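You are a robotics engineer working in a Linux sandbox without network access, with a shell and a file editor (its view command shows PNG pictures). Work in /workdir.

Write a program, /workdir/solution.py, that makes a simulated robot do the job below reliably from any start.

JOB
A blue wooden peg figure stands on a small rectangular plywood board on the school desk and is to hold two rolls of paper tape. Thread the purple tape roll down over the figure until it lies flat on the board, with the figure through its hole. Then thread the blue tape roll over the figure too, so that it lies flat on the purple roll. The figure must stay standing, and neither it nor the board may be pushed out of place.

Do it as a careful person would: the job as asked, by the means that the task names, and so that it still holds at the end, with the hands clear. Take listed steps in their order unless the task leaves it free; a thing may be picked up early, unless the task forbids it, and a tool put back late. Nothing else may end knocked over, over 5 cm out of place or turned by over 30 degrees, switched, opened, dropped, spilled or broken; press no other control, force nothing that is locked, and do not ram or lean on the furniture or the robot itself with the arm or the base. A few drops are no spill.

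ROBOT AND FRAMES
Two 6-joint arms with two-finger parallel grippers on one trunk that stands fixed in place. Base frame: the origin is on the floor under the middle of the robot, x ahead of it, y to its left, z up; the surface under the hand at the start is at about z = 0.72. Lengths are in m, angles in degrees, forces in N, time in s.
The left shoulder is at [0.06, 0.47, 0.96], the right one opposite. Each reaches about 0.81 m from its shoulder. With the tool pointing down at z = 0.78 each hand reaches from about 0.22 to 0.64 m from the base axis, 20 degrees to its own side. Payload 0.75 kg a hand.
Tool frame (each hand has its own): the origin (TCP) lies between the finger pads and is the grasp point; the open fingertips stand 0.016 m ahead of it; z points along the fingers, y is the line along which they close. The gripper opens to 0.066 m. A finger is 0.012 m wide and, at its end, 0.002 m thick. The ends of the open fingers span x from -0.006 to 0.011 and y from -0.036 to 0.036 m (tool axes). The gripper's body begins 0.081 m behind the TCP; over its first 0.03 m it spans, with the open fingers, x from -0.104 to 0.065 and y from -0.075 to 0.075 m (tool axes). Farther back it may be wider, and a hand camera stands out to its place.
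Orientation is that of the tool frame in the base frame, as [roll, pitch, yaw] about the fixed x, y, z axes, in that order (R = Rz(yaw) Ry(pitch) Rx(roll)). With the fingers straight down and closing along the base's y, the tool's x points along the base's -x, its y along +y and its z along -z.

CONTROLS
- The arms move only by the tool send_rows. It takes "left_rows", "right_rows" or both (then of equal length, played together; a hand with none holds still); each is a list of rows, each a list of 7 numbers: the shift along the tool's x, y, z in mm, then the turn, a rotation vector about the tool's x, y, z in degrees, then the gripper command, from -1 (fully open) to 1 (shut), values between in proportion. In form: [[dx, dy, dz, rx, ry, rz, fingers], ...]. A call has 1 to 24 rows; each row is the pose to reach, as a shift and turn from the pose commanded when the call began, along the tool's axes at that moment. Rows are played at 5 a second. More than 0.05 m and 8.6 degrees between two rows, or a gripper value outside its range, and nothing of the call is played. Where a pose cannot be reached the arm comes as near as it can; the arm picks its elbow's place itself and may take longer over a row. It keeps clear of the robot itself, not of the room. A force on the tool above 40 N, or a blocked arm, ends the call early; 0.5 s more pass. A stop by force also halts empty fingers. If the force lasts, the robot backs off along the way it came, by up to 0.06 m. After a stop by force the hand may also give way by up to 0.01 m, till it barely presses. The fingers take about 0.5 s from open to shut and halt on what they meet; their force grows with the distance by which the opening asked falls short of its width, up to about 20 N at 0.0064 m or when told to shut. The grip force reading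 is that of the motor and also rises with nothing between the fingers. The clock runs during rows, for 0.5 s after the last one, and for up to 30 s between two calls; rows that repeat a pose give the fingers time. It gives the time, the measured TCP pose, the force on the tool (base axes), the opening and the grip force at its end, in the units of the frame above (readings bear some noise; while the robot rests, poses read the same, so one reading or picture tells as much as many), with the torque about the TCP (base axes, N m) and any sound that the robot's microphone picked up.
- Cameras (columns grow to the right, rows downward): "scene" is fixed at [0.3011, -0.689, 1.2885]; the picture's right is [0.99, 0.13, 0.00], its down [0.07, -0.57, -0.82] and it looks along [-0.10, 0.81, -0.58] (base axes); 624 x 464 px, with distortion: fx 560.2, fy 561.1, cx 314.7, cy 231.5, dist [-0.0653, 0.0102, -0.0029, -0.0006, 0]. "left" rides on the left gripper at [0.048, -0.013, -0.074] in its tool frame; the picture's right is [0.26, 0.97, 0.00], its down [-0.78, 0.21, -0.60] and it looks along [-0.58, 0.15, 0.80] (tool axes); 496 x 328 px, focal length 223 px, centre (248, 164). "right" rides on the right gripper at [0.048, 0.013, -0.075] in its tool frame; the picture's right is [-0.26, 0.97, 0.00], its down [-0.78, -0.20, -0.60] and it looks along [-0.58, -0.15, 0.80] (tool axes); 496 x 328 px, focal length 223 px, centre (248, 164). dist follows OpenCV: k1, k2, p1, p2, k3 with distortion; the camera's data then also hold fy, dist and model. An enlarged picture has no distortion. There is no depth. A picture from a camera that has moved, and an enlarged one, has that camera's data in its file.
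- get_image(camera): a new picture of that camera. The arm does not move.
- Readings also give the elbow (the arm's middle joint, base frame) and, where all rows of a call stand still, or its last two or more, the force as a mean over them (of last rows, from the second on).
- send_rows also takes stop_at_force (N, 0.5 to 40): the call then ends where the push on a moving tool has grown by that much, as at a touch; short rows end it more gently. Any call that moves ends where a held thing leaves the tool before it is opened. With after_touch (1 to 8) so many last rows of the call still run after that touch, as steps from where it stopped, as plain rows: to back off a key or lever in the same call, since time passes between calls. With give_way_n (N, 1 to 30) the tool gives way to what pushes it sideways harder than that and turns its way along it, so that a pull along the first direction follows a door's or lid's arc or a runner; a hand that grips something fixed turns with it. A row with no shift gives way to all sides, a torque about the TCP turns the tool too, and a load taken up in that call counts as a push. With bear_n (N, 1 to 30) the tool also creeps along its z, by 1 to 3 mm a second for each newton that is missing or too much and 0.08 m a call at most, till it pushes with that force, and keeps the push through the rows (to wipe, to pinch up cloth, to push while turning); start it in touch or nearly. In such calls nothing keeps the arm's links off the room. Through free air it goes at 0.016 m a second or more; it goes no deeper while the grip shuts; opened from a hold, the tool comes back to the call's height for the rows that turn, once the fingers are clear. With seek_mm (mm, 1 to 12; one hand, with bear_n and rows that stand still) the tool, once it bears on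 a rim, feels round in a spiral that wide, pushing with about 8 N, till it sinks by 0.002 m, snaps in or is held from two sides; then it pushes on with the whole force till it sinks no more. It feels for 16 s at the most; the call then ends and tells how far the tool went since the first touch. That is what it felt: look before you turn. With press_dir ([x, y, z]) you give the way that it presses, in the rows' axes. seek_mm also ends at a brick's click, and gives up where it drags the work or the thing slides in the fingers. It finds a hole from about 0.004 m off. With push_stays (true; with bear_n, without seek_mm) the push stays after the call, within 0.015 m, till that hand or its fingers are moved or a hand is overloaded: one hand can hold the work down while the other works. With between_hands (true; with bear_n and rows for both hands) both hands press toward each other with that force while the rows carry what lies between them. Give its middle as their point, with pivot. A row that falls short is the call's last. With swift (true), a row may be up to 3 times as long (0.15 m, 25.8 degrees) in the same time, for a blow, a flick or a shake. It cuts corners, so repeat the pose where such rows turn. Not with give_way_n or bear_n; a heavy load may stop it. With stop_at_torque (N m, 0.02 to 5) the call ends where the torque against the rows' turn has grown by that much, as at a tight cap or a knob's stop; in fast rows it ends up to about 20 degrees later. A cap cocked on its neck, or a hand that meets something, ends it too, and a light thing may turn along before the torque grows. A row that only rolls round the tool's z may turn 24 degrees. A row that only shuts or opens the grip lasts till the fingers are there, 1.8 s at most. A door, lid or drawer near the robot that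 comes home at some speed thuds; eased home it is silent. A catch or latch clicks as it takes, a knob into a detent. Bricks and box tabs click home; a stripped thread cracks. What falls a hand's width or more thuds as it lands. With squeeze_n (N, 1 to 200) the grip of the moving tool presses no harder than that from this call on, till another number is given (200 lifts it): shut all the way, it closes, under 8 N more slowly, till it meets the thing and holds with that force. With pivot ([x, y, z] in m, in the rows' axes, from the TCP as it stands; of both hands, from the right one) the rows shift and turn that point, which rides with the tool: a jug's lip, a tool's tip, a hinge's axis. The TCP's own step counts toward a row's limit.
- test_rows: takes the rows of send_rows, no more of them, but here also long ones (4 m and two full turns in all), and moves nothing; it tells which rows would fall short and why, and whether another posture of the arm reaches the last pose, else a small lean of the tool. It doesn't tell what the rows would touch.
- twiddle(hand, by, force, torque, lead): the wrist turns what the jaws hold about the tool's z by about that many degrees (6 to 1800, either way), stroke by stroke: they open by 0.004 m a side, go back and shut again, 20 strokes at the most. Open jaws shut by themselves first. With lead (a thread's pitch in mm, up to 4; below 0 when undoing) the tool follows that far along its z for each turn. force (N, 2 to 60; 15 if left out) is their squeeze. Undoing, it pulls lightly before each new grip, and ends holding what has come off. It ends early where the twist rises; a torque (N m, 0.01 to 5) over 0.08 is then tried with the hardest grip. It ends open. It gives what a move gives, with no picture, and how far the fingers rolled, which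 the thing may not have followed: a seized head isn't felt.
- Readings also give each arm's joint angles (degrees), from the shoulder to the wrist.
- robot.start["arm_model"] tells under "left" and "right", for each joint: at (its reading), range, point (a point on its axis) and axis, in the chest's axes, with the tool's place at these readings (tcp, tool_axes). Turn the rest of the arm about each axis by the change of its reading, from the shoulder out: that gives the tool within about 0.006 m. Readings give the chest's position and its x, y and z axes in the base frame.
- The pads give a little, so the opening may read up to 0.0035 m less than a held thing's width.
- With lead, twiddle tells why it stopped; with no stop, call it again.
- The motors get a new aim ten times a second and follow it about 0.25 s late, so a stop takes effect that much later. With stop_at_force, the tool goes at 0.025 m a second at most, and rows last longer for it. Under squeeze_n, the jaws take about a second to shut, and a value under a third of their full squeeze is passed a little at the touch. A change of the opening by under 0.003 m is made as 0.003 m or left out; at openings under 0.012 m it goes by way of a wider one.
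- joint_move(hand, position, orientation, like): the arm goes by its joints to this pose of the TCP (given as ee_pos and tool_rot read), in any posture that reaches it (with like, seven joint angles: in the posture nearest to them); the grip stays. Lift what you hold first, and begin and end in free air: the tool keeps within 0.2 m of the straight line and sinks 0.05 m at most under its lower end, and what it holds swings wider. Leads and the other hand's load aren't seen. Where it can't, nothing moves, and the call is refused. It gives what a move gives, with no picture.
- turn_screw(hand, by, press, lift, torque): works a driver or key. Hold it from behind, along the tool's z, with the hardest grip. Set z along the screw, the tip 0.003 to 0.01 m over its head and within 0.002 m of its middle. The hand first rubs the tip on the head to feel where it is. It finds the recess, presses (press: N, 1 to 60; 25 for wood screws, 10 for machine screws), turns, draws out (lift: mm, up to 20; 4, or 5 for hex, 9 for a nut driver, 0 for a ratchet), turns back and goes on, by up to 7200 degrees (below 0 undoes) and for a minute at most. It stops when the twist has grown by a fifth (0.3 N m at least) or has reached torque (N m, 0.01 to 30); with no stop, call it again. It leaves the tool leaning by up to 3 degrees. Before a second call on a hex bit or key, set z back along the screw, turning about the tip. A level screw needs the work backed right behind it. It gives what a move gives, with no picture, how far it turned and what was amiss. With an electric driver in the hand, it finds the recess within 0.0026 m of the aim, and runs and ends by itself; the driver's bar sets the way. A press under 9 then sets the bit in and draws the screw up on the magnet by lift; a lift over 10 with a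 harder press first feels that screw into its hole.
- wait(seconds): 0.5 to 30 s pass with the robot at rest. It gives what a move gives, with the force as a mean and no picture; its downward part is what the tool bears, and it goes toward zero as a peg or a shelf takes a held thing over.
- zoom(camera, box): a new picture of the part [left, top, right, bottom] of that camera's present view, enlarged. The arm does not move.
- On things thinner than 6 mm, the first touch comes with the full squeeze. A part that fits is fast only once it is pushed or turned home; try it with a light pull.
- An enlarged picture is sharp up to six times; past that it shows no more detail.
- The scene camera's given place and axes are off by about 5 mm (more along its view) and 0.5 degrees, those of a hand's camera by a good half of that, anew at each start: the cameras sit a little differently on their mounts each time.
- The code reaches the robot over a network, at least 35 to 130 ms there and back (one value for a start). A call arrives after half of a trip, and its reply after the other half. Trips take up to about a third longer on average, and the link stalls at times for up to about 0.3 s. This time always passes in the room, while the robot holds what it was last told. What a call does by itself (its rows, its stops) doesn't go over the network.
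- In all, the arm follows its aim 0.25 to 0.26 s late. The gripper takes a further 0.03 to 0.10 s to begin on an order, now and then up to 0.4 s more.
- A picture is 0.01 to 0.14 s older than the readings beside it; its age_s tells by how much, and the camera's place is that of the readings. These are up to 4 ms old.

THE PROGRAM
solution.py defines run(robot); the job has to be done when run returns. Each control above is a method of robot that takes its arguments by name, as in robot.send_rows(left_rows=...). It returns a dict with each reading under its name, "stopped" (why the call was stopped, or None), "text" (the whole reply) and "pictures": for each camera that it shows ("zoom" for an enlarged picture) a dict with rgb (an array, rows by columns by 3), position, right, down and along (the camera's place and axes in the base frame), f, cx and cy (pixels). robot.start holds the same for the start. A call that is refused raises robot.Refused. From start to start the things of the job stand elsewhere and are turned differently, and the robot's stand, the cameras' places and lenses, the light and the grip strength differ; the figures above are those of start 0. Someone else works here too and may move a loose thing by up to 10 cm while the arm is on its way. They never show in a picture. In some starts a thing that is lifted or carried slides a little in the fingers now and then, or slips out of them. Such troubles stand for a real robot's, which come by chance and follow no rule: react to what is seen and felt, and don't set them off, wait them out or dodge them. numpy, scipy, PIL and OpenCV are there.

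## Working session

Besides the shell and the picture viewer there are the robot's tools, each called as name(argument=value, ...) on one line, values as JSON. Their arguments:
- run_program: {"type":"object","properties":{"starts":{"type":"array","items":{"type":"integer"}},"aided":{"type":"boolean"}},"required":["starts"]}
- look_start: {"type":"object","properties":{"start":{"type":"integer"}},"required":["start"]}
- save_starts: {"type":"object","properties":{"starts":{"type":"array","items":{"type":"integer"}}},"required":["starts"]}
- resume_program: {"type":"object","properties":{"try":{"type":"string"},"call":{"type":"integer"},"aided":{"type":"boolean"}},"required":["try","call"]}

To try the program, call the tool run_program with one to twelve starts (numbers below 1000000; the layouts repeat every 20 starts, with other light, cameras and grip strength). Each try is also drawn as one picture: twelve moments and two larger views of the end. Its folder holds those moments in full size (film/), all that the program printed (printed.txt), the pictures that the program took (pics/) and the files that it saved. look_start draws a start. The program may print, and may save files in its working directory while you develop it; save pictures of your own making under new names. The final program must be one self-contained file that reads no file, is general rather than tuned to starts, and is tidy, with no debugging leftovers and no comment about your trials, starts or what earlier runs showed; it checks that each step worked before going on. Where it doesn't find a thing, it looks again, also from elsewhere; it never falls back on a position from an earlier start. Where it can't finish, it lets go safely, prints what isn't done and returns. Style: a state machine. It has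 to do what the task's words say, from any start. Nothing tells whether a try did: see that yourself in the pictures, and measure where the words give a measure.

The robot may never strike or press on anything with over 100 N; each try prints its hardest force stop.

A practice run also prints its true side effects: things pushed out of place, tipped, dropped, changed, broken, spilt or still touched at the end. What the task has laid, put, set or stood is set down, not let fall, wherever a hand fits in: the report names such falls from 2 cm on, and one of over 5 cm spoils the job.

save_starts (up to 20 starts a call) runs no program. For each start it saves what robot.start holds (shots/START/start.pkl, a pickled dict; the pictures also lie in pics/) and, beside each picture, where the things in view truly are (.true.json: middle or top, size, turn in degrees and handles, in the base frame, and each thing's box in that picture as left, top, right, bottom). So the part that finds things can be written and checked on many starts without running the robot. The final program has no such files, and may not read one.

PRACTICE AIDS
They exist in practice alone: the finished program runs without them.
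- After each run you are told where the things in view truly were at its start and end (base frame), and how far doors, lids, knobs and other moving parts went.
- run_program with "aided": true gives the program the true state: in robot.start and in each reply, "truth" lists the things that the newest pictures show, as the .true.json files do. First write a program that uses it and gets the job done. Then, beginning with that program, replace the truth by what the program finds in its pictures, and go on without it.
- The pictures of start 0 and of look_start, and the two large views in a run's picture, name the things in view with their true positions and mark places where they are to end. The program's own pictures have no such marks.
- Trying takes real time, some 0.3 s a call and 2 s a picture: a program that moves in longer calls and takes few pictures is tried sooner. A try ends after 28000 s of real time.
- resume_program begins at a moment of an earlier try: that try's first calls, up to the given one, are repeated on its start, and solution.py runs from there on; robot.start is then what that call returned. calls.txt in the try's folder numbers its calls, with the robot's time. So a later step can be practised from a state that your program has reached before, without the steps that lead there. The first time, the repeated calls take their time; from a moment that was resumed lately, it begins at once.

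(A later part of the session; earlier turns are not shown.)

```bash
cd /workdir; ls runs/003_start0 runs/003_start0/pics | tr '\n' ' '; sed 's/gap.*//' runs/003_start0/printed.txt | cut -c1-170 | awk 'NR<=72' | sed 's/  */ /g'; cat > dev/sheet.py <<'E'
import sys,pickle,cv2,numpy as np
def sheet(ims,fn,cols=3,w=620):
    out=[]
    for t,im in ims:
        im=cv2.resize(im,(w,int(w*im.shape[0]/im.shape[1])),interpolation=cv2.INTER_AREA if im.shape[1]>w else cv2.INTER_CUBIC).copy()
        cv2.putText(im,t,(5,20),0,0.6,(0,255,0),2); out.append(im)
    h=max(i.shape[0] for i in out)
    out=[np.pad(i,((0,h-i.shape[0]),(0,0),(0,0))) for i in out]
    while len(out)%cols: out.append(np.zeros_like(out[0]))
    cv2.imwrite(fn,np.vstack([np.hstack(out[i:i+cols]) for i in range(0,len(out),cols)])[...,::-1])
if __name__=='__main__':
    log=pickle.load(open(sys.argv[1]+'/log.pkl','rb'))
    ims=[(l['tag'],l['pic']['rgb']) for l in log if l['kind']=='pic']
    a=int(sys.argv[2]) if len(sys.argv)>2 else 0
    print(len(ims))
    sheet(ims[a:a+9],'pics/s.png')
E
python dev/sheet.py runs/003_start0
```

```text
runs/003_start0: calls.txt film film.png log.pkl pics printed.txt solution.py  runs/003_start0/pics: 000_left.json 000_left.png 000_right.json 000_right.png 000_scene.json 000_scene.png 007_right.json 007_right.png 010_right.json 010_right.png 016_right.json 016_right.png 017_zoom.json 017_zoom.png 023_right.json 023_right.png 026_right.json 026_right.png 030_right.json 030_right.png 031_zoom.json 031_zoom.png park 2.5 cmd [0.32 0.3 1. ] err mm [-0.7 0.5 -3.7] [-0.2 0.8 0. ] q [ 32.9 -7.1 0. 110.4 0.4 78. 32.7] F [12.2, -8.9, 3.4] 
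above0.12 4.9 cmd [ 0.2877 -0.2235 0.8564] err mm [ 1.8 -2.3 -1.9] [-0.7 0.3 -0.4] q [ 46.9 0.4 0. 135.8 -0.6 24.6 0.5] F [9.0, 7.9, -4.2] 
above0.12+ 5.9 cmd [ 0.2859 -0.2212 0.8583] err mm [ 1.5 -2. -4.3] [-1. 0.4 -0.3] q [ 47.3 0.4 0. 136.1 -0.1 23.8 -0.1] F [10.4, 8.9, -4.5] 
above0.12+ 6.8 cmd [ 0.2861 -0.2215 0.8607] err mm [ 1.2 -0.9 -4.5] [-0.9 0.4 0.1] q [ 47.3 0. 0. 136.1 0.4 23.8 -0.6] F [8.1, 9.5, -6.8] 
above0.12+ 7.8 cmd [ 0.2865 -0.2226 0.8609] err mm [ 1.6 -0.6 -4. ] [-0.8 0.2 -0.1] q [ 47.3 -0.2 0. 136.2 -0.4 23.8 0.6] F [9.4, 9.2, -6.8] 
above0.06 9.2 cmd [ 0.2877 -0.2235 0.7964] err mm [2.9 2.8 6.5] [ 0.6 -0.7 -0.2] q [ 47.3 10.1 0. 138.3 -1.2 10.8 1.4] F [1.5, 1.9, 6.7] 
above0.06+ 10.2 cmd [ 0.2848 -0.2263 0.7899] err mm [3.3 3.2 6.6] [ 0.5 -0.9 0.2] q [ 47.3 11. 0. 138.6 -0.4 10.3 -0.1] F [0.6, 2.9, 6.2] 
above0.03 11.2 cmd [ 0.2877 -0.2235 0.7664] err mm [0.8 0.9 4.2] [ 0. -0.1 -0. ] q [ 47.4 16.6 0. 138.6 -2.1 4.8 2.2] F [-4.7, -6.0, 7.7] 
above0.03+ 12.2 cmd [ 0.2869 -0.2244 0.7622] err mm [2.6 2.6 4.6] [ 0.2 -0.5 -0. ] q [ 47.4 17.4 0. 138.6 -2.4 3.6 2.4] F [-1.3, -0.9, 7.0] 
above0.03+ 13.2 cmd [ 0.285 -0.2261 0.7618] err mm [3.4 3.3 4.5] [ 0.3 -0.8 0.1] q [ 47.3 17.4 0. 138.8 -2.1 3.6 1.9] F [-1.4, 0.6, 2.2] 
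above0.03+ 14.1 cmd [ 0.2843 -0.2268 0.7619] err mm [3.5 3.4 4. ] [ 0.3 -1. 0.3] q [ 47.3 17.5 0. 138.9 -2. 3.6 1.8] F [1.8, 4.5, 4.8] 
 15.6 cmd [ 0.2843 -0.2268 0.8419] err mm [-3.1 -3.9 -6. ] [-1.2 0.5 0.1] q [ 47.3 2.6 0. 137.8 -0.2 21.6 0.2] F [-0.8, -0.4, -11.4] 
fig0.15 17.8 cmd [ 0.4076 -0.1125 0.9174] err mm [-1.9 -1. 2.1] [-0.1 -0.2 0.3] q [45.9 18.6 0. 94.5 -0.1 46.8 -0.3] F [-12.1, -10.8, -1.8] 
fig0.15+ 18.8 cmd [ 0.4095 -0.1114 0.9153] err mm [-1.8 -0.9 3.3] [-0.1 -0.3 0.5] q [45.8 19.1 0. 93.9 -0.1 47. -0.2] F [-11.8, -10.8, -1.4] 
fig0.15+ 19.7 cmd [ 0.4094 -0.1116 0.9141] err mm [-1.5 -0.7 3.8] [-0.3 -0.3 0.5] q [45.8 19.3 0. 93.9 -0.1 47. -0.1] F [-7.1, -6.5, 2.9] 
fig0.1 21.0 cmd [ 0.4076 -0.1125 0.8674] err mm [0.8 0.6 7.2] [ 0.2 -0.3 -0. ] q [45.8 22.8 0. 97.6 -0.1 39.3 0. ] F [2.0, 1.5, 5.5] 
fig0.1+ 21.9 cmd [ 0.4068 -0.113 0.8602] err mm [1.4 1.1 7.4] [ 0.4 -0.7 -0.1] q [45.8 23.4 0. 98.1 -0.1 38.1 0. ] F [0.9, 1.4, 6.9] 
fig0.07 23.0 cmd [ 0.4076 -0.1125 0.8374] err mm [2. 0.9 7.7] [ 0.2 -0.6 0.1] q [45.8 25.9 0. 99. -0.4 34.6 0.1] F [1.2, 1.7, 5.9] 
fig0.07+ 24.1 cmd [ 0.4056 -0.1133 0.8297] err mm [2.1 0.9 7.2] [ 0.5 -0.9 0.3] q [45.8 26.5 0. 99.8 0.1 33.2 -0.3] F [1.5, 2.0, 6.4] 
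 25.4 cmd [ 0.41 -0.11 0.878] err mm [ -3.5 -5.4 -16.7] [-1.6 1. 0.2] q [45.8 24.4 0. 97.2 -0.4 40.3 0. ] F [-0.7, -0.6, -8.7] 
+ 26.4 cmd [ 0.4135 -0.1046 0.8947] err mm [ -2.7 -4.3 -16.7] [-1.7 1.1 0.2] q [45.8 23.4 0. 95.6 0. 41.2 0. ] F [0.7, 0.1, -9.4] 
+ 27.3 cmd [ 0.4127 -0.1057 0.8947] err mm [ -1.4 -2.9 -14. ] [-1.6 1. 0.1] q [45.8 23.1 0. 95.6 0. 41.2 -0.1] F [9.0, 10.7, -5.1] 
+ 28.3 cmd [ 0.4114 -0.1071 0.892 ] err mm [ -0.2 -1.5 -12.4] [-1.4 0.8 0.1] q [45.8 23.1 0. 96. 0.1 40.7 -0.1] F [11.7, 13.1, -3.5] 
tan 29.1 cmd [ 0.41 -0.1057 0.892 ] err mm [ 1.2 -3. -12.4] [-1.3 0.8 0.1] q [45.8 23.1 0. 96. 0.1 40.6 -0.1] F [12.4, 12.3, -3.6] 
tan 29.8 cmd [ 0.4085 -0.1043 0.892 ] err mm [ 0.8 -2.6 -12.4] [-1.3 0.8 0.2] q [46.1 23. 0. 96.1 0. 40.6 0.2] F [10.2, 9.1, -3.4] 
tan 30.6 cmd [ 0.4071 -0.1029 0.892 ] err mm [ 1.1 -2.8 -12.2] [-1.3 0.8 0.1] q [46.3 23. 0. 96.1 -0.1 40.6 0.6] F [10.2, 8.6, -3.1] 
tan 31.4 cmd [ 0.4057 -0.1015 0.892 ] err mm [ 0.8 -3.3 -12.1] [-1.2 0.9 0.1] q [46.6 23. 0. 96.1 -0.2 40.6 0.9] F [9.8, 9.5, -4.0] 
tan 32.1 cmd [ 0.4042 -0.1001 0.892 ] err mm [ 1.1 -3.3 -12.2] [-1.2 0.9 0.1] q [46.8 23. 0. 96.1 -0.4 40.6 1.3] F [9.8, 9.0, -3.3] 
tan 32.9 cmd [ 0.4028 -0.0987 0.892 ] err mm [ 0.3 -2.8 -11.9] [-1.3 0.8 0.1] q [47.2 22.9 0. 96.1 -0.5 40.6 1.7] F [7.3, 6.1, -4.0] 
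tan 33.7 cmd [ 0.4042 -0.1001 0.892 ] err mm [ -1.3 -1.2 -11.8] [-1.3 0.8 0.2] q [47.2 22.9 0. 96.1 -0.6 40.6 1.7] F [8.9, 11.3, -2.5] 
tan 34.4 cmd [ 0.4057 -0.1015 0.892 ] err mm [ -2. -0.8 -11.6] [-1.3 0.8 0.3] q [47.1 22.9 0. 96.2 -0.5 40.6 1.4] F [8.8, 10.4, -3.7] 
tan 35.2 cmd [ 0.4071 -0.1029 0.892 ] err mm [ -2. -0.6 -11.5] [-1.3 0.8 0.3] q [46.8 22.9 0. 96.2 -0.4 40.6 1. ] F [5.1, 7.4, -4.3] 
tan 36.0 cmd [ 0.4085 -0.1043 0.892 ] err mm [ -1.5 -0.9 -11.4] [-1.3 0.8 0.3] q [46.5 22.9 0. 96.2 -0.2 40.6 0.6] F [7.5, 9.2, -4.0] 
tan 36.7 cmd [ 0.41 -0.1057 0.892 ] err mm [ -2.1 -0.8 -11.3] [-1.3 0.7 0.3] q [46.3 22.8 0. 96.2 -0.1 40.6 0.3] F [8.7, 10.5, -3.6] 
tan 37.5 cmd [ 0.4114 -0.1071 0.892 ] err mm [ -2.3 -0.3 -11.2] [-1.3 0.7 0.3] q [46.1 22.8 0. 96.2 0. 40.5 0. ] F [8.1, 10.8, -3.1] 
tan 38.3 cmd [ 0.4128 -0.1085 0.892 ] err mm [ -1.8 -0.8 -11.3] [-1.3 0.7 0.3] q [45.7 22.8 0. 96.2 0.2 40.5 -0.4] F [7.6, 9.3, -2.7] 
tan 39.1 cmd [ 0.4143 -0.1099 0.892 ] err mm [ -1.9 -0.7 -11.2] [-1.2 0.8 0.4] q [45.5 22.8 0. 96.2 0.4 40.5 -0.8] F [5.3, 6.0, -3.6] 
tan 39.8 cmd [ 0.4157 -0.1113 0.892 ] err mm [ -1.6 -1.2 -10.9] [-1.2 0.8 0.4] q [45.1 22.8 0. 96.2 0.6 40.5 -1.4] F [6.8, 7.4, -2.7] 
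tan 40.8 cmd [ 0.4171 -0.1127 0.892 ] err mm [ -1.7 -0.8 -10.7] [-1.1 0.7 0.4] q [44.9 22.8 0. 96.2 0.7 40.5 -1.6] F [2.9, 4.5, -4.9] 
tan 41.6 cmd [ 0.4186 -0.1141 0.892 ] err mm [ -1.3 -1.4 -10.6] [-1.1 0.7 0.4] q [44.5 22.7 0. 96.2 1. 40.5 -2.1] F [3.1, 3.8, -3.5] 
tan 42.3 cmd [ 0.42 -0.1155 0.892 ] err mm [ -1.3 -1.1 -10.5] [-1.1 0.8 0.3] q [44.3 22.7 0. 96.2 1.1 40.5 -2.4] F [3.8, 5.3, -3.6] 
tan 43.1 cmd [ 0.4186 -0.1141 0.892 ] err mm [ 0.1 -2.5 -10.3] [-1.1 0.8 0.3] q [44.3 22.7 0. 96.2 1.1 40.5 -2.4] F [5.7, 5.3, -3.3] 
tan 43.9 cmd [ 0.4171 -0.1127 0.892 ] err mm [ 0.8 -3.2 -10.2] [-1. 0.8 0.1] q [44.4 22.7 0. 96.2 1.1 40.5 -2. ] F [7.1, 4.8, -4.7] 
tan 44.6 cmd [ 0.4157 -0.1113 0.892 ] err mm [ 0.5 -2.8 -10.1] [-0.9 0.8 0.1] q [44.7 22.7 0. 96.2 0.9 40.5 -1.7] F [4.3, 2.9, -4.5] 
tan 45.4 cmd [ 0.4143 -0.1099 0.892 ] err mm [ 0.7 -3. -9.9] [-1. 0.7 0.1] q [45. 22.7 0. 96.2 0.8 40.5 -1.4] F [7.0, 5.6, -3.0] 
tan 46.2 cmd [ 0.4128 -0.1085 0.892 ] err mm [ 0.2 -2.5 -9.9] [-1. 0.7 0.1] q [45.3 22.6 0. 96.3 0.6 40.5 -0.8] F [10.9, 8.8, -2.6] 
tan 46.9 cmd [ 0.4114 -0.1071 0.892 ] err mm [ 0.7 -3. -9.9] [-1. 0.7 0.1] q [45.5 22.6 0. 96.3 0.4 40.5 -0.5] F [6.0, 5.3, -4.0] 
rad 47.7 cmd [ 0.4128 -0.1057 0.892 ] err mm [-0.7 -4.3 -9.7] [-1. 0.7 0.1] q [45.5 22.6 0. 96.3 0.4 40.5 -0.5] F [-1.2, -3.7, -5.1] 
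rad 48.5 cmd [ 0.4142 -0.1042 0.892 ] err mm [-0.6 -4. -7. ] [-0.8 0.5 0.1] q [45.5 22.6 0. 95.8 0.4 40.6 -0.5] F [-4.8, -6.3, -3.6] 
rad 49.2 cmd [ 0.4156 -0.1028 0.892 ] err mm [-0.4 -3.5 -3.6] [-0.6 0.3 0.1] q [45.6 22.6 0. 95.2 0.4 41. -0.5] F [-5.8, -8.9, -3.6] 
rad 50.0 cmd [ 0.417 -0.1014 0.892 ] err mm [-0.1 -3.2 -0.7] [-0.3 -0. 0.1] q [45.6 22.6 0. 94.6 0.4 41.2 -0.5] F [-9.3, -9.8, -1.9] 
rad 50.8 cmd [ 0.4184 -0.0999 0.892 ] err mm [-0.1 -3.4 1.6] [-0.1 -0.1 0.1] q [45.6 22.6 0. 94.1 0.4 41.4 -0.5] F [-9.7, -10.8, -1.2] 
rad 51.5 cmd [ 0.4198 -0.0985 0.892 ] err mm [ 0. -3.1 3.7] [ 0. -0.3 0.1] q [45.6 22.7 0. 93.5 0.4 41.6 -0.4] F [-11.4, -12.3, -0.3] 
rad 52.3 cmd [ 0.4184 -0.0999 0.892 ] err mm [ 1.5 -1.6 3.8] [ 0.1 -0.4 0.1] q [45.6 22.7 0. 93.5 0.4 41.6 -0.4] F [-4.1, -4.0, 1.7] 
rad 53.1 cmd [ 0.417 -0.1014 0.892 ] err mm [ 2.9 -0.1 3.7] [ 0. -0.3 0.1] q [45.6 22.8 0. 93.5 0.4 41.6 -0.4] F [2.7, 3.0, 3.6] 
rad 53.8 cmd [ 0.4156 -0.1028 0.892 ] err mm [ 2.1 -0.6 0.5] [-0.4 0.1 0.1] q [45.6 22.8 0. 94.1 0.4 41.6 -0.5] F [6.8, 6.5, 2.7] 
rad 54.6 cmd [ 0.4142 -0.1042 0.892 ] err mm [ 1.8 -1.1 -3.1] [-0.6 0.3 0.1] q [45.6 22.8 0. 94.8 0.4 41.2 -0.5] F [7.7, 7.2, 0.9] 
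rad 55.4 cmd [ 0.4128 -0.1057 0.892 ] err mm [ 1.2 -1.4 -6.3] [-0.8 0.5 0.1] q [45.6 22.7 0. 95.4 0.4 41. -0.5] F [10.4, 9.2, -0.9] 
rad 56.1 cmd [ 0.4114 -0.1071 0.892 ] err mm [ 1. -1.8 -8.9] [-1. 0.7 0.2] q [45.6 22.7 0. 95.9 0.4 40.8 -0.5] F [11.5, 10.6, -2.1] 
rad 56.9 cmd [ 0.41 -0.1085 0.892 ] err mm [ 0.2 -2.5 -12.2] [-1.3 1. 0.2] q [45.6 22.7 0. 96.6 0.4 40.5 -0.5] F [13.2, 13.2, -4.0] 
rad 57.7 cmd [ 0.4086 -0.11 0.892 ] err mm [ 0.5 -2.1 -12.8] [-1.3 1. 0.2] q [45.6 22.5 0. 97. 0.4 40.3 -0.5] F [13.6, 14.3, -3.7] 
rad 58.4 cmd [ 0.4072 -0.1114 0.892 ] err mm [ 0.5 -2.4 -13.2] [-1.4 1. 0.2] q [45.6 22.2 0. 97.6 0.4 40. -0.5] F [13.3, 12.3, -3.9] 
rad 59.2 cmd [ 0.4058 -0.1128 0.892 ] err mm [ -0.1 -2.8 -13.4] [-1.4 1. 0.1] q [45.6 21.8 0. 98.3 0.3 39.7 -0.4] F [13.8, 12.0, -4.4] 
rad 60.0 cmd [ 0.4044 -0.1143 0.892 ] err mm [ 0.7 -2. -13.6] [-1.4 1. 0.1] q [45.6 21.6 0. 98.6 0.3 39.6 -0.4] F [13.0, 12.4, -4.2] 
rad 60.7 cmd [ 0.403 -0.1157 0.892 ] err mm [ 0.1 -2.3 -12.1] [-1.3 1. 0.1] q [45.6 21. 0. 99.3 0.3 39.5 -0.4] F [13.4, 12.3, -4.1] 
rad 61.5 cmd [ 0.4044 -0.1143 0.892 ] err mm [ -1.3 -3.7 -12. ] [-1.3 1. 0.1] q [45.6 21. 0. 99.3 0.3 39.5 -0.4] F [0.1, -1.1, -6.3] 
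rad 62.3 cmd [ 0.4058 -0.1128 0.892 ] err mm [-1.4 -4.1 -9.8] [-1.1 0.8 0.2] q [45.6 21. 0. 99. 0.3 39.5 -0.4] F [-1.2, -3.9, -6.1] 
rad 63.0 cmd [ 0.4072 -0.1114 0.892 ] err mm [-1. -3.4 -6.9] [-0.8 0.5 0.2] q [45.7 21. 0. 98.4 0.3 39.6 -0.4] F [-4.4, -6.0, -4.0] 
rad 63.8 cmd [ 0.4086 -0.11 0.892 ] err mm [-1.1 -3.4 -4.5] [-0.6 0.3 0.1] q [45.7 21. 0. 98. 0.3 39.9 -0.3] F [-6.0, -7.1, -4.0] 
rad 64.6 cmd [ 0.41 -0.1085 0.892 ] err mm [-0.9 -3.2 -1.5] [-0.4 0.1 0.1] q [45.7 21. 0. 97.4 0.3 40.1 -0.3] F [-8.2, -8.1, -2.3] 
rad 65.3 cmd [ 0.4114 -0.1071 0.892 ] err mm [-0.3 -2.4 1.8] [-0.1 -0.1 0.1] q [45.7 21. 0. 96.8 0.3 40.4 -0.3] F [-9.6, -10.6, -0.5] 
z 66.1 cmd [ 0.4114 -0.1071 0.894 ] err mm [-0.8 -2.8 -0.3] [-0.3 -0. 0.1] q [45.7 21. 0. 96.7 0.3 40.7 -0.3] F [-8.9, -8.9, -1.0] 
8
```

View /workdir/pics/s.png

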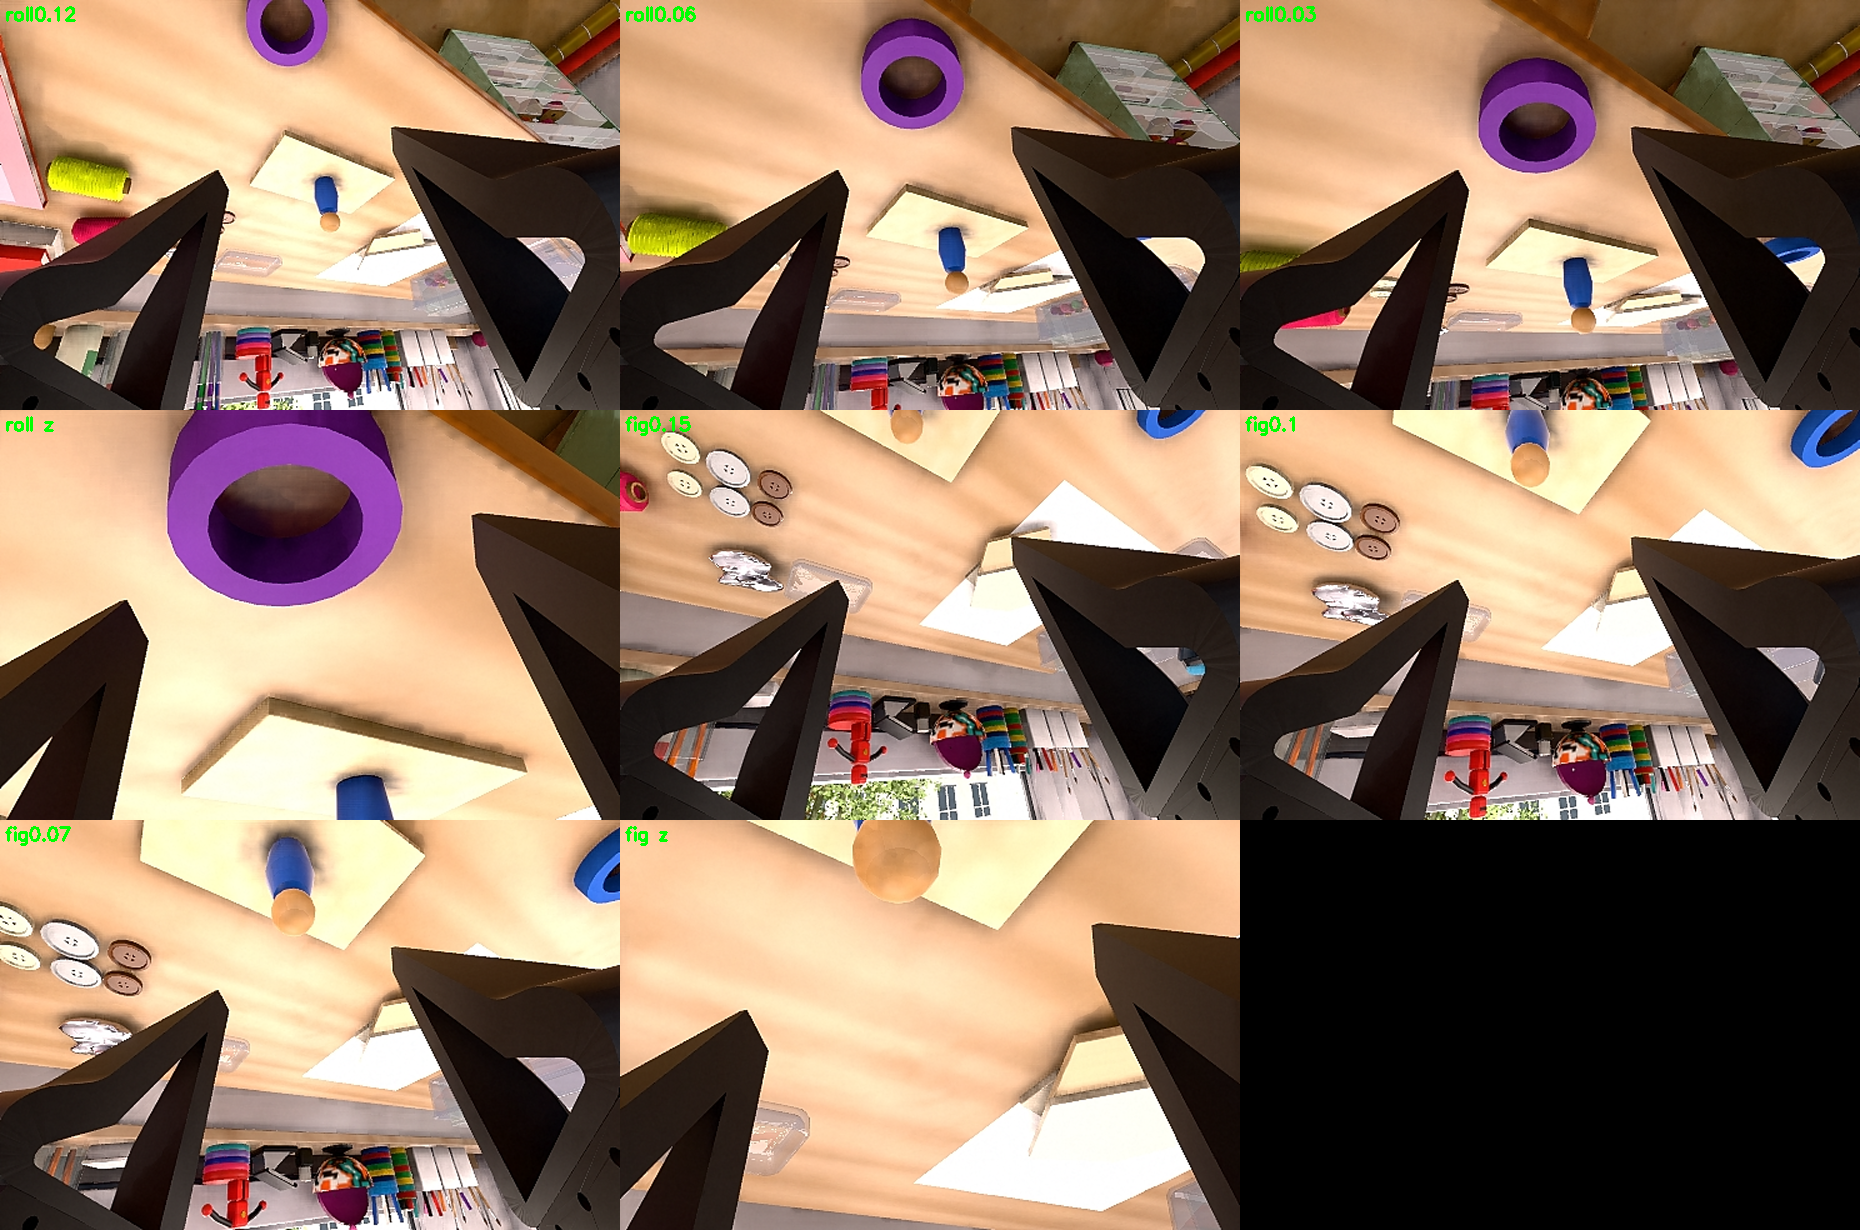

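```bash
cd /workdir; cat > dev/kin.py <<'E'
import numpy as np
from scipy.spatial.transform import Rotation as Rot
def rv(v): return Rot.from_rotvec(v).as_matrix()
def lg(R): return Rot.from_matrix(R).as_rotvec()
class Kin:
    def __init__(s,start,side):
        m=start['arm_model'][side]; J=[0,1,3,4,5,6]
        s.q0=np.radians(np.array(m['at'])[J]); s.pt=np.array(m['point'])[J]+start['chest position']
        s.ax=np.array(m['axis'])[J]; s.ax/=np.linalg.norm(s.ax,axis=1)[:,None]
        s.p0=np.array(m['tcp'])+start['chest position']; s.R0=Rot.from_matrix(np.array(m['tool_axes']).T).as_matrix()
    def fk(s,q):
        R=np.eye(3);t=np.zeros(3);A=[];P=[]
        for a,p,d in zip(s.ax,s.pt,q-s.q0):
            A.append(R@a);P.append(R@p+t)
            Q=rv(a*d); t=t+R@(p-Q@p); R=R@Q
        p=R@s.p0+t
        J=np.array([np.r_[np.cross(a,p-o),a] for a,o in zip(A,P)]).T
        return p,R@s.R0,J
    def ik(s,p,R,q):
        q=q.copy()
        for i in range(50):
            a,B,J=s.fk(q); e=np.r_[p-a,lg(R@B.T)]
            q+=np.linalg.solve(J.T@J+1e-6*np.eye(6),J.T@e)
        return q
E
cat > dev/an1.py <<'E'
import sys,pickle,numpy as np
sys.path.insert(0,'dev')
from kin import *
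np.set_printoptions(precision=2,suppress=True,linewidth=200,sign=' ',floatmode='fixed')
st=pickle.load(open('shots/0/start.pkl','rb'))
K=Kin(st,'right'); J=[0,1,3,4,5,6]
log=pickle.load(open('runs/003_start0/log.pkl','rb'))
prev=None
for l in log:
    if l['kind']!='go' or l['side']!='right': continue
    r=l['r']; q=np.radians(np.array(r['right_joint angles'])[J])
    p=np.array(r['right_ee_pos']);R=Rot.from_euler('xyz',r['right_tool_rot'],degrees=True).as_matrix()
    qm=K.ik(p,R,q); qc=K.ik(l['cp'],l['cR'],q)
    if prev is not None: print(l['tag'].ljust(10),'dq',np.degrees(qm-prev),'lag',np.degrees(qc-qm),'fkerr',(K.fk(q)[0]-p)*1000)
    prev=qm
E
python dev/an1.py | cut -c1-125
```

```text
above0.12+ dq [ 0.46  0.03  0.23  0.43 -0.66 -0.34] lag [ 0.20 -0.96  0.39  0.94 -0.42 -0.81] fkerr [ 0.28 -0.28 -0.25]
above0.12+ dq [-0.07 -0.41  0.05  0.72 -0.04 -0.91] lag [ 0.14 -1.05  0.41  0.47 -0.26 -0.12] fkerr [ 0.37 -0.06 -0.10]
above0.12+ dq [ 0.04 -0.15  0.04 -0.95  0.02  1.37] lag [ 0.04 -0.99  0.40  0.92 -0.11 -0.79] fkerr [ 0.16 -0.28 -0.11]
above0.06  dq [ -0.03  10.22   2.16  -0.51 -13.08   0.51] lag [-0.07  0.96  0.35  0.99 -0.41 -1.20] fkerr [ 0.19 -0.35 -0.40]
above0.06+ dq [-0.04  0.99  0.29  0.63 -0.49 -1.21] lag [-0.10  0.96  0.38  1.40 -0.33 -1.23] fkerr [ 0.12  0.04  0.12]
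above0.03  dq [ 0.04  5.48  0.10 -1.03 -5.58  1.44] lag [-0.07  0.79  0.18  1.38 -0.87 -1.42] fkerr [ 0.08  0.27 -0.32]
above0.03+ dq [-0.04  0.92 -0.07 -0.22 -1.15  0.18] lag [-0.10  0.67  0.41  3.77 -0.59 -3.81] fkerr [-0.14  0.46  0.21]
above0.03+ dq [ 0.05 -0.03  0.24 -0.85 -0.11  0.71] lag [-0.18  0.58  0.42  6.18 -0.20 -6.07] fkerr [ 0.25 -0.09  0.04]
above0.03+ dq [ 0.01  0.02  0.04  0.05  0.14 -0.04] lag [-0.27  0.46  0.39  8.07  0.06 -7.83] fkerr [ 0.06 -0.31 -0.48]
           dq [ -0.02 -14.87  -1.09   2.02  18.06  -1.78] lag [-0.25 -0.68 -0.45  1.38 -0.07 -1.32] fkerr [ 0.17  0.21 -0.20]
fig0.15    dq [ -1.42  16.08 -43.26   0.24  25.08  -0.65] lag [-0.12  0.57 -0.47  0.14  0.00  0.16] fkerr [ 0.21  0.08  0.42]
fig0.15+   dq [-0.09  0.51 -0.63  0.09  0.22  0.04] lag [-0.14  0.63 -0.32  0.20 -0.21  0.28] fkerr [ 0.36 -0.15  0.34]
fig0.15+   dq [-0.00  0.12 -0.07 -0.05  0.05  0.12] lag [-0.16  0.57 -0.09  0.30 -0.47  0.28] fkerr [ 0.06 -0.26 -0.70]
fig0.1     dq [ 0.01  3.55  3.69 -0.07 -7.73  0.16] lag [-0.02  0.71  0.32  0.17 -0.62 -0.16] fkerr [-0.15 -0.31 -0.41]
fig0.1+    dq [ 0.02  0.65  0.47 -0.02 -1.12  0.03] lag [-0.07  0.78  0.13  0.37 -0.11 -0.37] fkerr [ 0.05 -0.30 -0.03]
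fig0.07    dq [-0.05  2.46  0.95 -0.22 -3.51 -0.04] lag [ 0.00  0.72  0.40  0.41 -0.62 -0.15] fkerr [ 0.03 -0.00 -0.13]
fig0.07+   dq [-0.03  0.61  0.86  0.55 -1.46 -0.49] lag [ 0.04  0.85 -0.09  0.28  0.24  0.16] fkerr [ 0.03  0.25  0.16]
           dq [ 0.01 -2.12 -2.55 -0.61  6.97  0.39] lag [ 0.02 -1.33 -1.01  0.47  0.54 -0.06] fkerr [-0.18  0.23  0.11]
+          dq [ 0.05 -1.03 -1.57  0.45  1.00 -0.01] lag [ 0.00 -1.52 -0.59  0.46  0.10 -0.06] fkerr [ 0.52  0.17  0.16]
+          dq [-0.02 -0.28 -0.04  0.01  0.03 -0.03] lag [-0.01 -1.55  0.02  0.47 -0.37 -0.09] fkerr [ 0.31  0.17  0.10]
+          dq [ 0.01  0.00  0.29 -0.01 -0.49  0.01] lag [-0.02 -1.59  0.35  0.49 -0.36 -0.12] fkerr [-0.23 -0.16 -0.52]
tan        dq [-0.01 -0.05  0.12  0.00 -0.16 -0.01] lag [ 0.25 -1.53  0.23  0.33 -0.20  0.25] fkerr [ 0.00  0.17 -0.40]
tan        dq [ 0.30 -0.00  0.01 -0.01 -0.00  0.29] lag [ 0.22 -1.53  0.22  0.18 -0.19  0.33] fkerr [-0.14 -0.27 -0.10]
tan        dq [ 0.23 -0.00 -0.04 -0.18  0.04  0.44] lag [ 0.26 -1.52  0.26  0.21 -0.24  0.25] fkerr [-0.14 -0.41 -0.30]
tan        dq [ 0.20 -0.10  0.14  0.05 -0.04  0.15] lag [ 0.32 -1.42  0.11  0.01 -0.19  0.46] fkerr [-0.19  0.35 -0.40]
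tan        dq [ 0.24  0.04 -0.05 -0.13  0.01  0.33] lag [ 0.35 -1.46  0.15 -0.02 -0.19  0.50] fkerr [ 0.07 -0.15 -0.29]
tan        dq [ 0.43 -0.04  0.01 -0.38  0.04  0.69] lag [ 0.18 -1.40  0.13  0.21 -0.23  0.17] fkerr [-0.04  0.30  0.29]
tan        dq [ 0.02 -0.01 -0.01  0.04  0.02 -0.11] lag [-0.10 -1.40  0.15  0.32 -0.25 -0.09] fkerr [ 0.33 -0.06  0.19]
tan        dq [-0.15 -0.05  0.04  0.04  0.01 -0.36] lag [-0.22 -1.36  0.12  0.44 -0.27 -0.09] fkerr [-0.39  0.07 -0.59]
tan        dq [-0.24  0.00 -0.03  0.13  0.02 -0.33] lag [-0.24 -1.37  0.16  0.46 -0.29 -0.13] fkerr [-0.04 -0.38 -0.69]
tan        dq [-0.34  0.00 -0.02  0.18  0.02 -0.45] lag [-0.17 -1.38  0.19  0.44 -0.32 -0.04] fkerr [-0.35 -0.18 -0.80]
tan        dq [-0.20 -0.10  0.18  0.11 -0.17 -0.27] lag [-0.23 -1.28  0.02  0.48 -0.14 -0.13] fkerr [-0.05  0.17 -0.02]
tan        dq [-0.20  0.02 -0.06  0.11  0.03 -0.27] lag [-0.30 -1.30  0.07  0.53 -0.18 -0.23] fkerr [ 0.08  0.25  0.00]
tan        dq [-0.36  0.00  0.02  0.19 -0.02 -0.48] lag [-0.21 -1.30  0.05  0.49 -0.15 -0.11] fkerr [ 0.38  0.02  0.10]
tan        dq [-0.30 -0.00 -0.02  0.31  0.02 -0.52] lag [-0.18 -1.30  0.07  0.33 -0.17  0.04] fkerr [-0.08  0.41  0.01]
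tan        dq [-0.34 -0.05  0.02  0.18  0.03 -0.45] lag [-0.11 -1.24  0.04  0.30 -0.20  0.13] fkerr [ 0.40  0.16 -0.29]
tan        dq [-0.22 -0.03  0.03  0.12 -0.10 -0.29] lag [-0.16 -1.21  0.01  0.33 -0.10  0.06] fkerr [ 0.19  0.08 -0.49]
tan        dq [-0.36 -0.02  0.01  0.20  0.01 -0.49] lag [-0.06 -1.18 -0.01  0.29 -0.10  0.19] fkerr [ 0.39  0.17  0.30]
tan        dq [-0.26  0.03 -0.07  0.24  0.05 -0.34] lag [-0.06 -1.20  0.05  0.20 -0.14  0.16] fkerr [ 0.07  0.19  0.20]
tan        dq [-0.00 -0.02 -0.01 -0.00  0.03  0.00] lag [ 0.20 -1.19  0.07  0.05 -0.18  0.52] fkerr [ 0.07  0.19  0.00]
tan        dq [ 0.13 -0.02  0.02 -0.02  0.00  0.32] lag [ 0.34 -1.18  0.07 -0.08 -0.20  0.57] fkerr [ 0.25  0.11 -0.10]
tan        dq [ 0.33 -0.04  0.08 -0.17 -0.14  0.43] lag [ 0.28 -1.14  0.00 -0.06 -0.06  0.49] fkerr [ 0.41 -0.14 -0.20]
tan        dq [ 0.27 -0.02 -0.01 -0.30  0.03  0.48] lag [ 0.28 -1.12  0.02  0.09 -0.10  0.37] fkerr [-0.10  0.36 -0.41]
tan        dq [ 0.36 -0.01  0.02 -0.20 -0.01  0.49] lag [ 0.18 -1.12  0.01  0.13 -0.09  0.24] fkerr [ 0.03 -0.32 -0.11]
tan        dq [ 0.17  0.00 -0.00 -0.09 -0.00  0.23] lag [ 0.28 -1.12  0.01  0.07 -0.09  0.38] fkerr [ 0.00 -0.31 -0.12]
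rad        dq [ 0.01 -0.01 -0.03 -0.01  0.04  0.01] lag [ 0.27 -0.78 -0.50  0.07  0.08  0.37] fkerr [ 0.00 -0.41 -0.32]
rad        dq [ 0.02  0.01 -0.53 -0.01  0.22  0.04] lag [ 0.24 -0.46 -0.51  0.09  0.07  0.34] fkerr [ 0.29 -0.39 -0.22]
rad        dq [ 0.02 -0.02 -0.62 -0.02  0.34  0.04] lag [ 0.22 -0.11 -0.43  0.10 -0.06  0.30] fkerr [-0.45 -0.14 -0.60]
rad        dq [-0.00 -0.02 -0.48  0.00  0.10 -0.00] lag [ 0.22  0.25 -0.51  0.09  0.06  0.31] fkerr [-0.23  0.12 -0.21]
rad        dq [-0.01  0.04 -0.50  0.01  0.26 -0.01] lag [ 0.23  0.55 -0.56  0.09  0.01  0.33] fkerr [-0.13  0.37  0.22]
rad        dq [ 0.02  0.12 -0.59 -0.01  0.27  0.02] lag [ 0.22  0.77 -0.53  0.09 -0.04  0.31] fkerr [ 0.18  0.51  0.56]
rad        dq [-0.00 -0.03  0.05  0.00 -0.12 -0.00] lag [ 0.22  0.46 -0.03  0.10 -0.13  0.31] fkerr [ 0.08  0.41  0.46]
rad        dq [ 0.00  0.05 -0.09 -0.00  0.14  0.00] lag [ 0.22  0.07  0.62  0.10 -0.49  0.30] fkerr [-0.00  0.33 -0.34]
rad        dq [ 0.03 -0.00  0.55 -0.02 -0.05  0.04] lag [ 0.19 -0.26  0.62  0.12 -0.66  0.26] fkerr [-0.15 -0.16 -0.73]
rad        dq [-0.01  0.01  0.67  0.01 -0.38 -0.02] lag [ 0.20 -0.61  0.50  0.11 -0.49  0.28] fkerr [-0.30 -0.16 -0.77]
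rad        dq [ 0.02 -0.04  0.67 -0.01 -0.33  0.03] lag [ 0.18 -0.91  0.37  0.12 -0.36  0.25] fkerr [-0.14 -0.25  0.04]
rad        dq [-0.03 -0.04  0.54  0.07 -0.21 -0.18] lag [ 0.21 -1.20  0.37  0.05 -0.37  0.42] fkerr [-0.09 -0.04 -0.04]
rad        dq [ 0.01 -0.03  0.66 -0.01 -0.23  0.02] lag [ 0.20 -1.51  0.25  0.06 -0.34  0.40] fkerr [-0.04 -0.14 -0.43]
rad        dq [ 0.00 -0.20  0.46  0.00 -0.26  0.00] lag [ 0.19 -1.64  0.32  0.06 -0.28  0.40] fkerr [ 0.08 -0.05 -0.15]
rad        dq [-0.03 -0.28  0.52  0.01 -0.14 -0.04] lag [ 0.22 -1.69  0.33  0.05 -0.34  0.43] fkerr [ 0.01  0.14 -0.23]
rad        dq [ 0.04 -0.42  0.73 -0.07 -0.31  0.18] lag [ 0.18 -1.60  0.13  0.13 -0.23  0.25] fkerr [ 0.37 -0.06 -0.22]
rad        dq [-0.01 -0.13  0.26  0.01 -0.13 -0.01] lag [ 0.19 -1.80  0.40  0.12 -0.30  0.26] fkerr [ 0.16 -0.19  0.10]
rad        dq [ 0.03 -0.61  0.69 -0.02 -0.18  0.04] lag [ 0.16 -1.52  0.24  0.14 -0.31  0.21] fkerr [ 0.09 -0.60 -0.13]
rad        dq [-0.00 -0.01 -0.01 -0.00  0.02  0.00] lag [ 0.16 -1.18 -0.28  0.14 -0.13  0.21] fkerr [ 0.09 -0.60 -0.23]
rad        dq [-0.04 -0.06 -0.31  0.08  0.07 -0.19] lag [ 0.19 -0.80 -0.49  0.06 -0.01  0.40] fkerr [ 0.03 -0.44 -0.70]
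rad        dq [ 0.02  0.01 -0.55 -0.01  0.14  0.03] lag [ 0.17 -0.48 -0.47  0.07  0.06  0.37] fkerr [-0.17  0.34 -0.26]
rad        dq [ 0.02 -0.03 -0.39 -0.07  0.12  0.17] lag [ 0.15 -0.12 -0.61  0.14  0.14  0.21] fkerr [-0.53 -0.09 -0.70]
rad        dq [ 0.01 -0.01 -0.55 -0.00  0.26  0.01] lag [ 0.14  0.22 -0.60  0.14  0.08  0.20] fkerr [-0.17  0.22 -0.44]
rad        dq [ 0.01  0.07 -0.75 -0.01  0.38  0.02] lag [ 0.13  0.48 -0.39  0.15 -0.09  0.18] fkerr [-0.46 -0.22 -0.58]
z          dq [ 0.01 -0.01 -0.02 -0.01  0.23  0.02] lag [ 0.12  0.32 -0.52  0.16  0.00  0.17] fkerr [-0.25 -0.11 -0.28]
z          dq [-0.01 -0.03 -0.24  0.00  0.37 -0.01] lag [ 0.13  0.17 -0.43  0.15 -0.04  0.18] fkerr [-0.17  0.08 -0.21]
z          dq [-0.02  0.02 -0.08  0.06  0.27 -0.15] lag [ 0.14 -0.02 -0.50  0.08  0.02  0.34] fkerr [ 0.07  0.33  0.13]
z          dq [ 0.02  0.01 -0.30 -0.01  0.39  0.03] lag [ 0.12 -0.20 -0.35  0.09 -0.05  0.31] fkerr [-0.02  0.04 -0.27]
z          dq [ 0.00 -0.01 -0.04 -0.00  0.25  0.00] lag [ 0.12 -0.36 -0.47  0.09  0.03  0.31] fkerr [ 0.08  0.15 -0.05]
z          dq [ 0.01  0.04 -0.21 -0.01  0.36  0.02] lag [ 0.11 -0.56 -0.42  0.10 -0.01  0.30] fkerr [-0.34 -0.38 -0.36]
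z          dq [-0.01 -0.03  0.02  0.01 -0.08 -0.01] lag [ 0.12 -0.36 -0.28  0.10 -0.26  0.31] fkerr [-0.14 -0.08 -0.07]
z          dq [-0.00 -0.02 -0.02  0.00 -0.26 -0.01] lag [ 0.13 -0.18 -0.10  0.10 -0.32  0.31] fkerr [-0.16 -0.08 -0.29]
z          dq [ 0.01 -0.03 -0.00 -0.00 -0.27  0.01] lag [ 0.12  0.02  0.06  0.10 -0.37  0.30] fkerr [-0.08 -0.09 -0.51]
z          dq [-0.01 -0.01  0.01  0.01 -0.30 -0.02] lag [ 0.13  0.20  0.20  0.09 -0.39  0.32] fkerr [ 0.13  0.24 -0.40]
z          dq [-0.00 -0.00  0.03  0.00 -0.23 -0.00] lag [ 0.13  0.37  0.32  0.09 -0.48  0.32] fkerr [ 0.19  0.30 -0.24]
z          dq [ 0.01  0.03  0.21 -0.00 -0.45  0.01] lag [ 0.12  0.51  0.25  0.10 -0.36  0.30] fkerr [ 0.21  0.22  0.09]
z          dq [ 0.02  0.03  0.12 -0.01 -0.35  0.02] lag [ 0.10  0.66  0.28  0.11 -0.33  0.28] fkerr [ 0.13 -0.07 -0.07]
z          dq [-0.01  0.17  0.18  0.01 -0.35 -0.02] lag [ 0.11  0.66  0.24  0.10 -0.31  0.29] fkerr [ 0.04 -0.07 -0.07]
z          dq [-0.00  0.14  0.19  0.00 -0.43 -0.01] lag [ 0.11  0.70  0.19  0.10 -0.20  0.29] fkerr [ 0.28  0.18 -0.11]
z          dq [ 0.02  0.37 -0.01 -0.01 -0.16  0.02] lag [ 0.09  0.51  0.34  0.12 -0.36  0.26] fkerr [ 0.09 -0.22 -0.09]
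z          dq [ 0.03  0.16  0.03 -0.17 -0.29  0.16] lag [ 0.07  0.54  0.45  0.29 -0.39  0.10] fkerr [-0.08 -0.19 -0.72]
z          dq [-0.02  0.23  0.07  0.01 -0.31 -0.03] lag [ 0.09  0.49  0.51  0.28 -0.40  0.13] fkerr [-0.05  0.04 -0.45]
z          dq [ 0.01 -0.01  0.08 -0.01 -0.07  0.01] lag [ 0.08  0.31  0.30  0.28 -0.01  0.12] fkerr [-0.08 -0.09 -0.28]
z          dq [ 0.01  0.04 -0.04 -0.01  0.30  0.02] lag [ 0.07  0.09  0.21  0.29  0.01  0.10] fkerr [ 0.07 -0.05 -0.05]
z          dq [ 0.00  0.02 -0.02 -0.00  0.20  0.00] lag [ 0.07 -0.11  0.09  0.29  0.12  0.11] fkerr [ 0.02 -0.11 -0.01]
z          dq [ 0.01  0.02 -0.02 -0.01  0.40  0.02] lag [ 0.05 -0.31 -0.03  0.29  0.05  0.09] fkerr [-0.22 -0.47 -0.06]
z          dq [ 0.00 -0.00 -0.03 -0.00  0.23  0.00] lag [ 0.05 -0.49 -0.14  0.29  0.14  0.09] fkerr [-0.27 -0.53 -0.21]
z          dq [-0.01 -0.05  0.07  0.00  0.18 -0.01] lag [ 0.06 -0.62 -0.36  0.29  0.28  0.11] fkerr [ 0.27  0.12  0.32]
```

```bash
cd /workdir; python - <<'E'
import pickle,numpy as np,cv2,sys
sys.path.insert(0,'dev')
from sheet import sheet
from scipy.spatial.transform import Rotation as Rot
np.set_printoptions(precision=4,suppress=True,linewidth=200)
ims=[]
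for i in range(20):
    s=pickle.load(open(f'shots/{i}/start.pkl','rb'))
    o=[]
    for c in ('left','right'):
        p=s['pictures'][c]; R=Rot.from_euler('xyz',s[c+'_tool_rot'],degrees=True).as_matrix()
        o+=[p['rgb'].shape,p['f'],p.get('dist'),R.T@(p['position']-s[c+'_ee_pos']),(R.T@p['along']).round(2)]
    print(i,*o, s['left_finger_gap'])
    ims.append((str(i),s['pictures']['right']['rgb']))
sheet(ims,'pics/s.png',cols=5,w=380)
E
```

```text
0 (328, 496, 3) 222.7 None [ 0.0477 -0.0113 -0.0747] [-0.58  0.15  0.8 ] (328, 496, 3) 222.7 None [ 0.0488  0.0123 -0.0743] [-0.58 -0.15  0.8 ] 0.066
1 (328, 496, 3) 222.7 None [ 0.0488 -0.0117 -0.0747] [-0.58  0.15  0.8 ] (328, 496, 3) 222.7 None [ 0.0484  0.0117 -0.0744] [-0.58 -0.15  0.8 ] 0.066
2 (328, 496, 3) 222.7 None [ 0.0495 -0.0132 -0.0747] [-0.58  0.15  0.8 ] (328, 496, 3) 222.7 None [ 0.0473  0.0127 -0.0747] [-0.58 -0.15  0.8 ] 0.0659
3 (328, 496, 3) 222.7 None [ 0.048  -0.0135 -0.0748] [-0.58  0.15  0.8 ] (328, 496, 3) 222.7 None [ 0.0483  0.0134 -0.0746] [-0.58 -0.15  0.8 ] 0.066
4 (328, 496, 3) 222.7 None [ 0.0473 -0.0117 -0.0747] [-0.58  0.15  0.8 ] (328, 496, 3) 222.7 None [ 0.0489  0.0127 -0.0745] [-0.58 -0.15  0.8 ] 0.066
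5 (328, 496, 3) 222.7 None [ 0.0471 -0.0133 -0.0746] [-0.58  0.15  0.8 ] (328, 496, 3) 222.7 None [ 0.0484  0.0134 -0.0744] [-0.58 -0.15  0.8 ] 0.066
6 (328, 496, 3) 222.7 None [ 0.0494 -0.0126 -0.0747] [-0.58  0.15  0.8 ] (328, 496, 3) 222.7 None [ 0.0478  0.0126 -0.0748] [-0.58 -0.15  0.8 ] 0.0661
7 (328, 496, 3) 222.7 None [ 0.0479 -0.0139 -0.075 ] [-0.58  0.15  0.8 ] (328, 496, 3) 222.7 None [ 0.0481  0.0134 -0.0745] [-0.58 -0.15  0.8 ] 0.066
8 (328, 496, 3) 222.7 None [ 0.0488 -0.0137 -0.0744] [-0.58  0.15  0.8 ] (328, 496, 3) 222.7 None [ 0.0477  0.0129 -0.0744] [-0.58 -0.15  0.8 ] 0.0659
9 (328, 496, 3) 222.7 None [ 0.0479 -0.012  -0.0749] [-0.58  0.15  0.8 ] (328, 496, 3) 222.7 None [ 0.049   0.0126 -0.0744] [-0.58 -0.15  0.8 ] 0.066
10 (328, 496, 3) 222.7 None [ 0.0492 -0.0123 -0.0749] [-0.58  0.15  0.8 ] (328, 496, 3) 222.7 None [ 0.0476  0.0119 -0.0745] [-0.58 -0.15  0.8 ] 0.066
11 (328, 496, 3) 222.7 None [ 0.047  -0.0132 -0.0748] [-0.58  0.15  0.8 ] (328, 496, 3) 222.7 None [ 0.0488  0.0134 -0.0746] [-0.58 -0.15  0.8 ] 0.066
12 (328, 496, 3) 222.7 None [ 0.0478 -0.0141 -0.0748] [-0.58  0.15  0.8 ] (328, 496, 3) 222.7 None [ 0.048   0.0134 -0.0746] [-0.58 -0.15  0.8 ] 0.066
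13 (328, 496, 3) 222.7 None [ 0.0485 -0.0141 -0.0747] [-0.58  0.15  0.8 ] (328, 496, 3) 222.7 None [ 0.0478  0.0136 -0.0744] [-0.58 -0.15  0.8 ] 0.066
14 (328, 496, 3) 222.7 None [ 0.0495 -0.0136 -0.0748] [-0.58  0.15  0.8 ] (328, 496, 3) 222.7 None [ 0.0475  0.013  -0.0745] [-0.58 -0.15  0.8 ] 0.066
15 (328, 496, 3) 222.7 None [ 0.0469 -0.0124 -0.0747] [-0.58  0.15  0.8 ] (328, 496, 3) 222.7 None [ 0.0489  0.0128 -0.0745] [-0.58 -0.15  0.8 ] 0.066
16 (328, 496, 3) 222.7 None [ 0.0488 -0.0138 -0.0746] [-0.58  0.15  0.8 ] (328, 496, 3) 222.7 None [ 0.0477  0.0134 -0.0746] [-0.58 -0.15  0.8 ] 0.0659
17 (328, 496, 3) 222.7 None [ 0.0493 -0.0123 -0.0747] [-0.58  0.15  0.8 ] (328, 496, 3) 222.7 None [ 0.0478  0.0123 -0.0743] [-0.58 -0.15  0.8 ] 0.0659
18 (328, 496, 3) 222.7 None [ 0.0478 -0.0138 -0.0746] [-0.58  0.15  0.8 ] (328, 496, 3) 222.7 None [ 0.0484  0.0134 -0.0746] [-0.58 -0.15  0.8 ] 0.066
19 (328, 496, 3) 222.7 None [ 0.0473 -0.0122 -0.0746] [-0.58  0.15  0.8 ] (328, 496, 3) 222.7 None [ 0.0485  0.0128 -0.0746] [-0.58 -0.15  0.8 ] 0.0659
```

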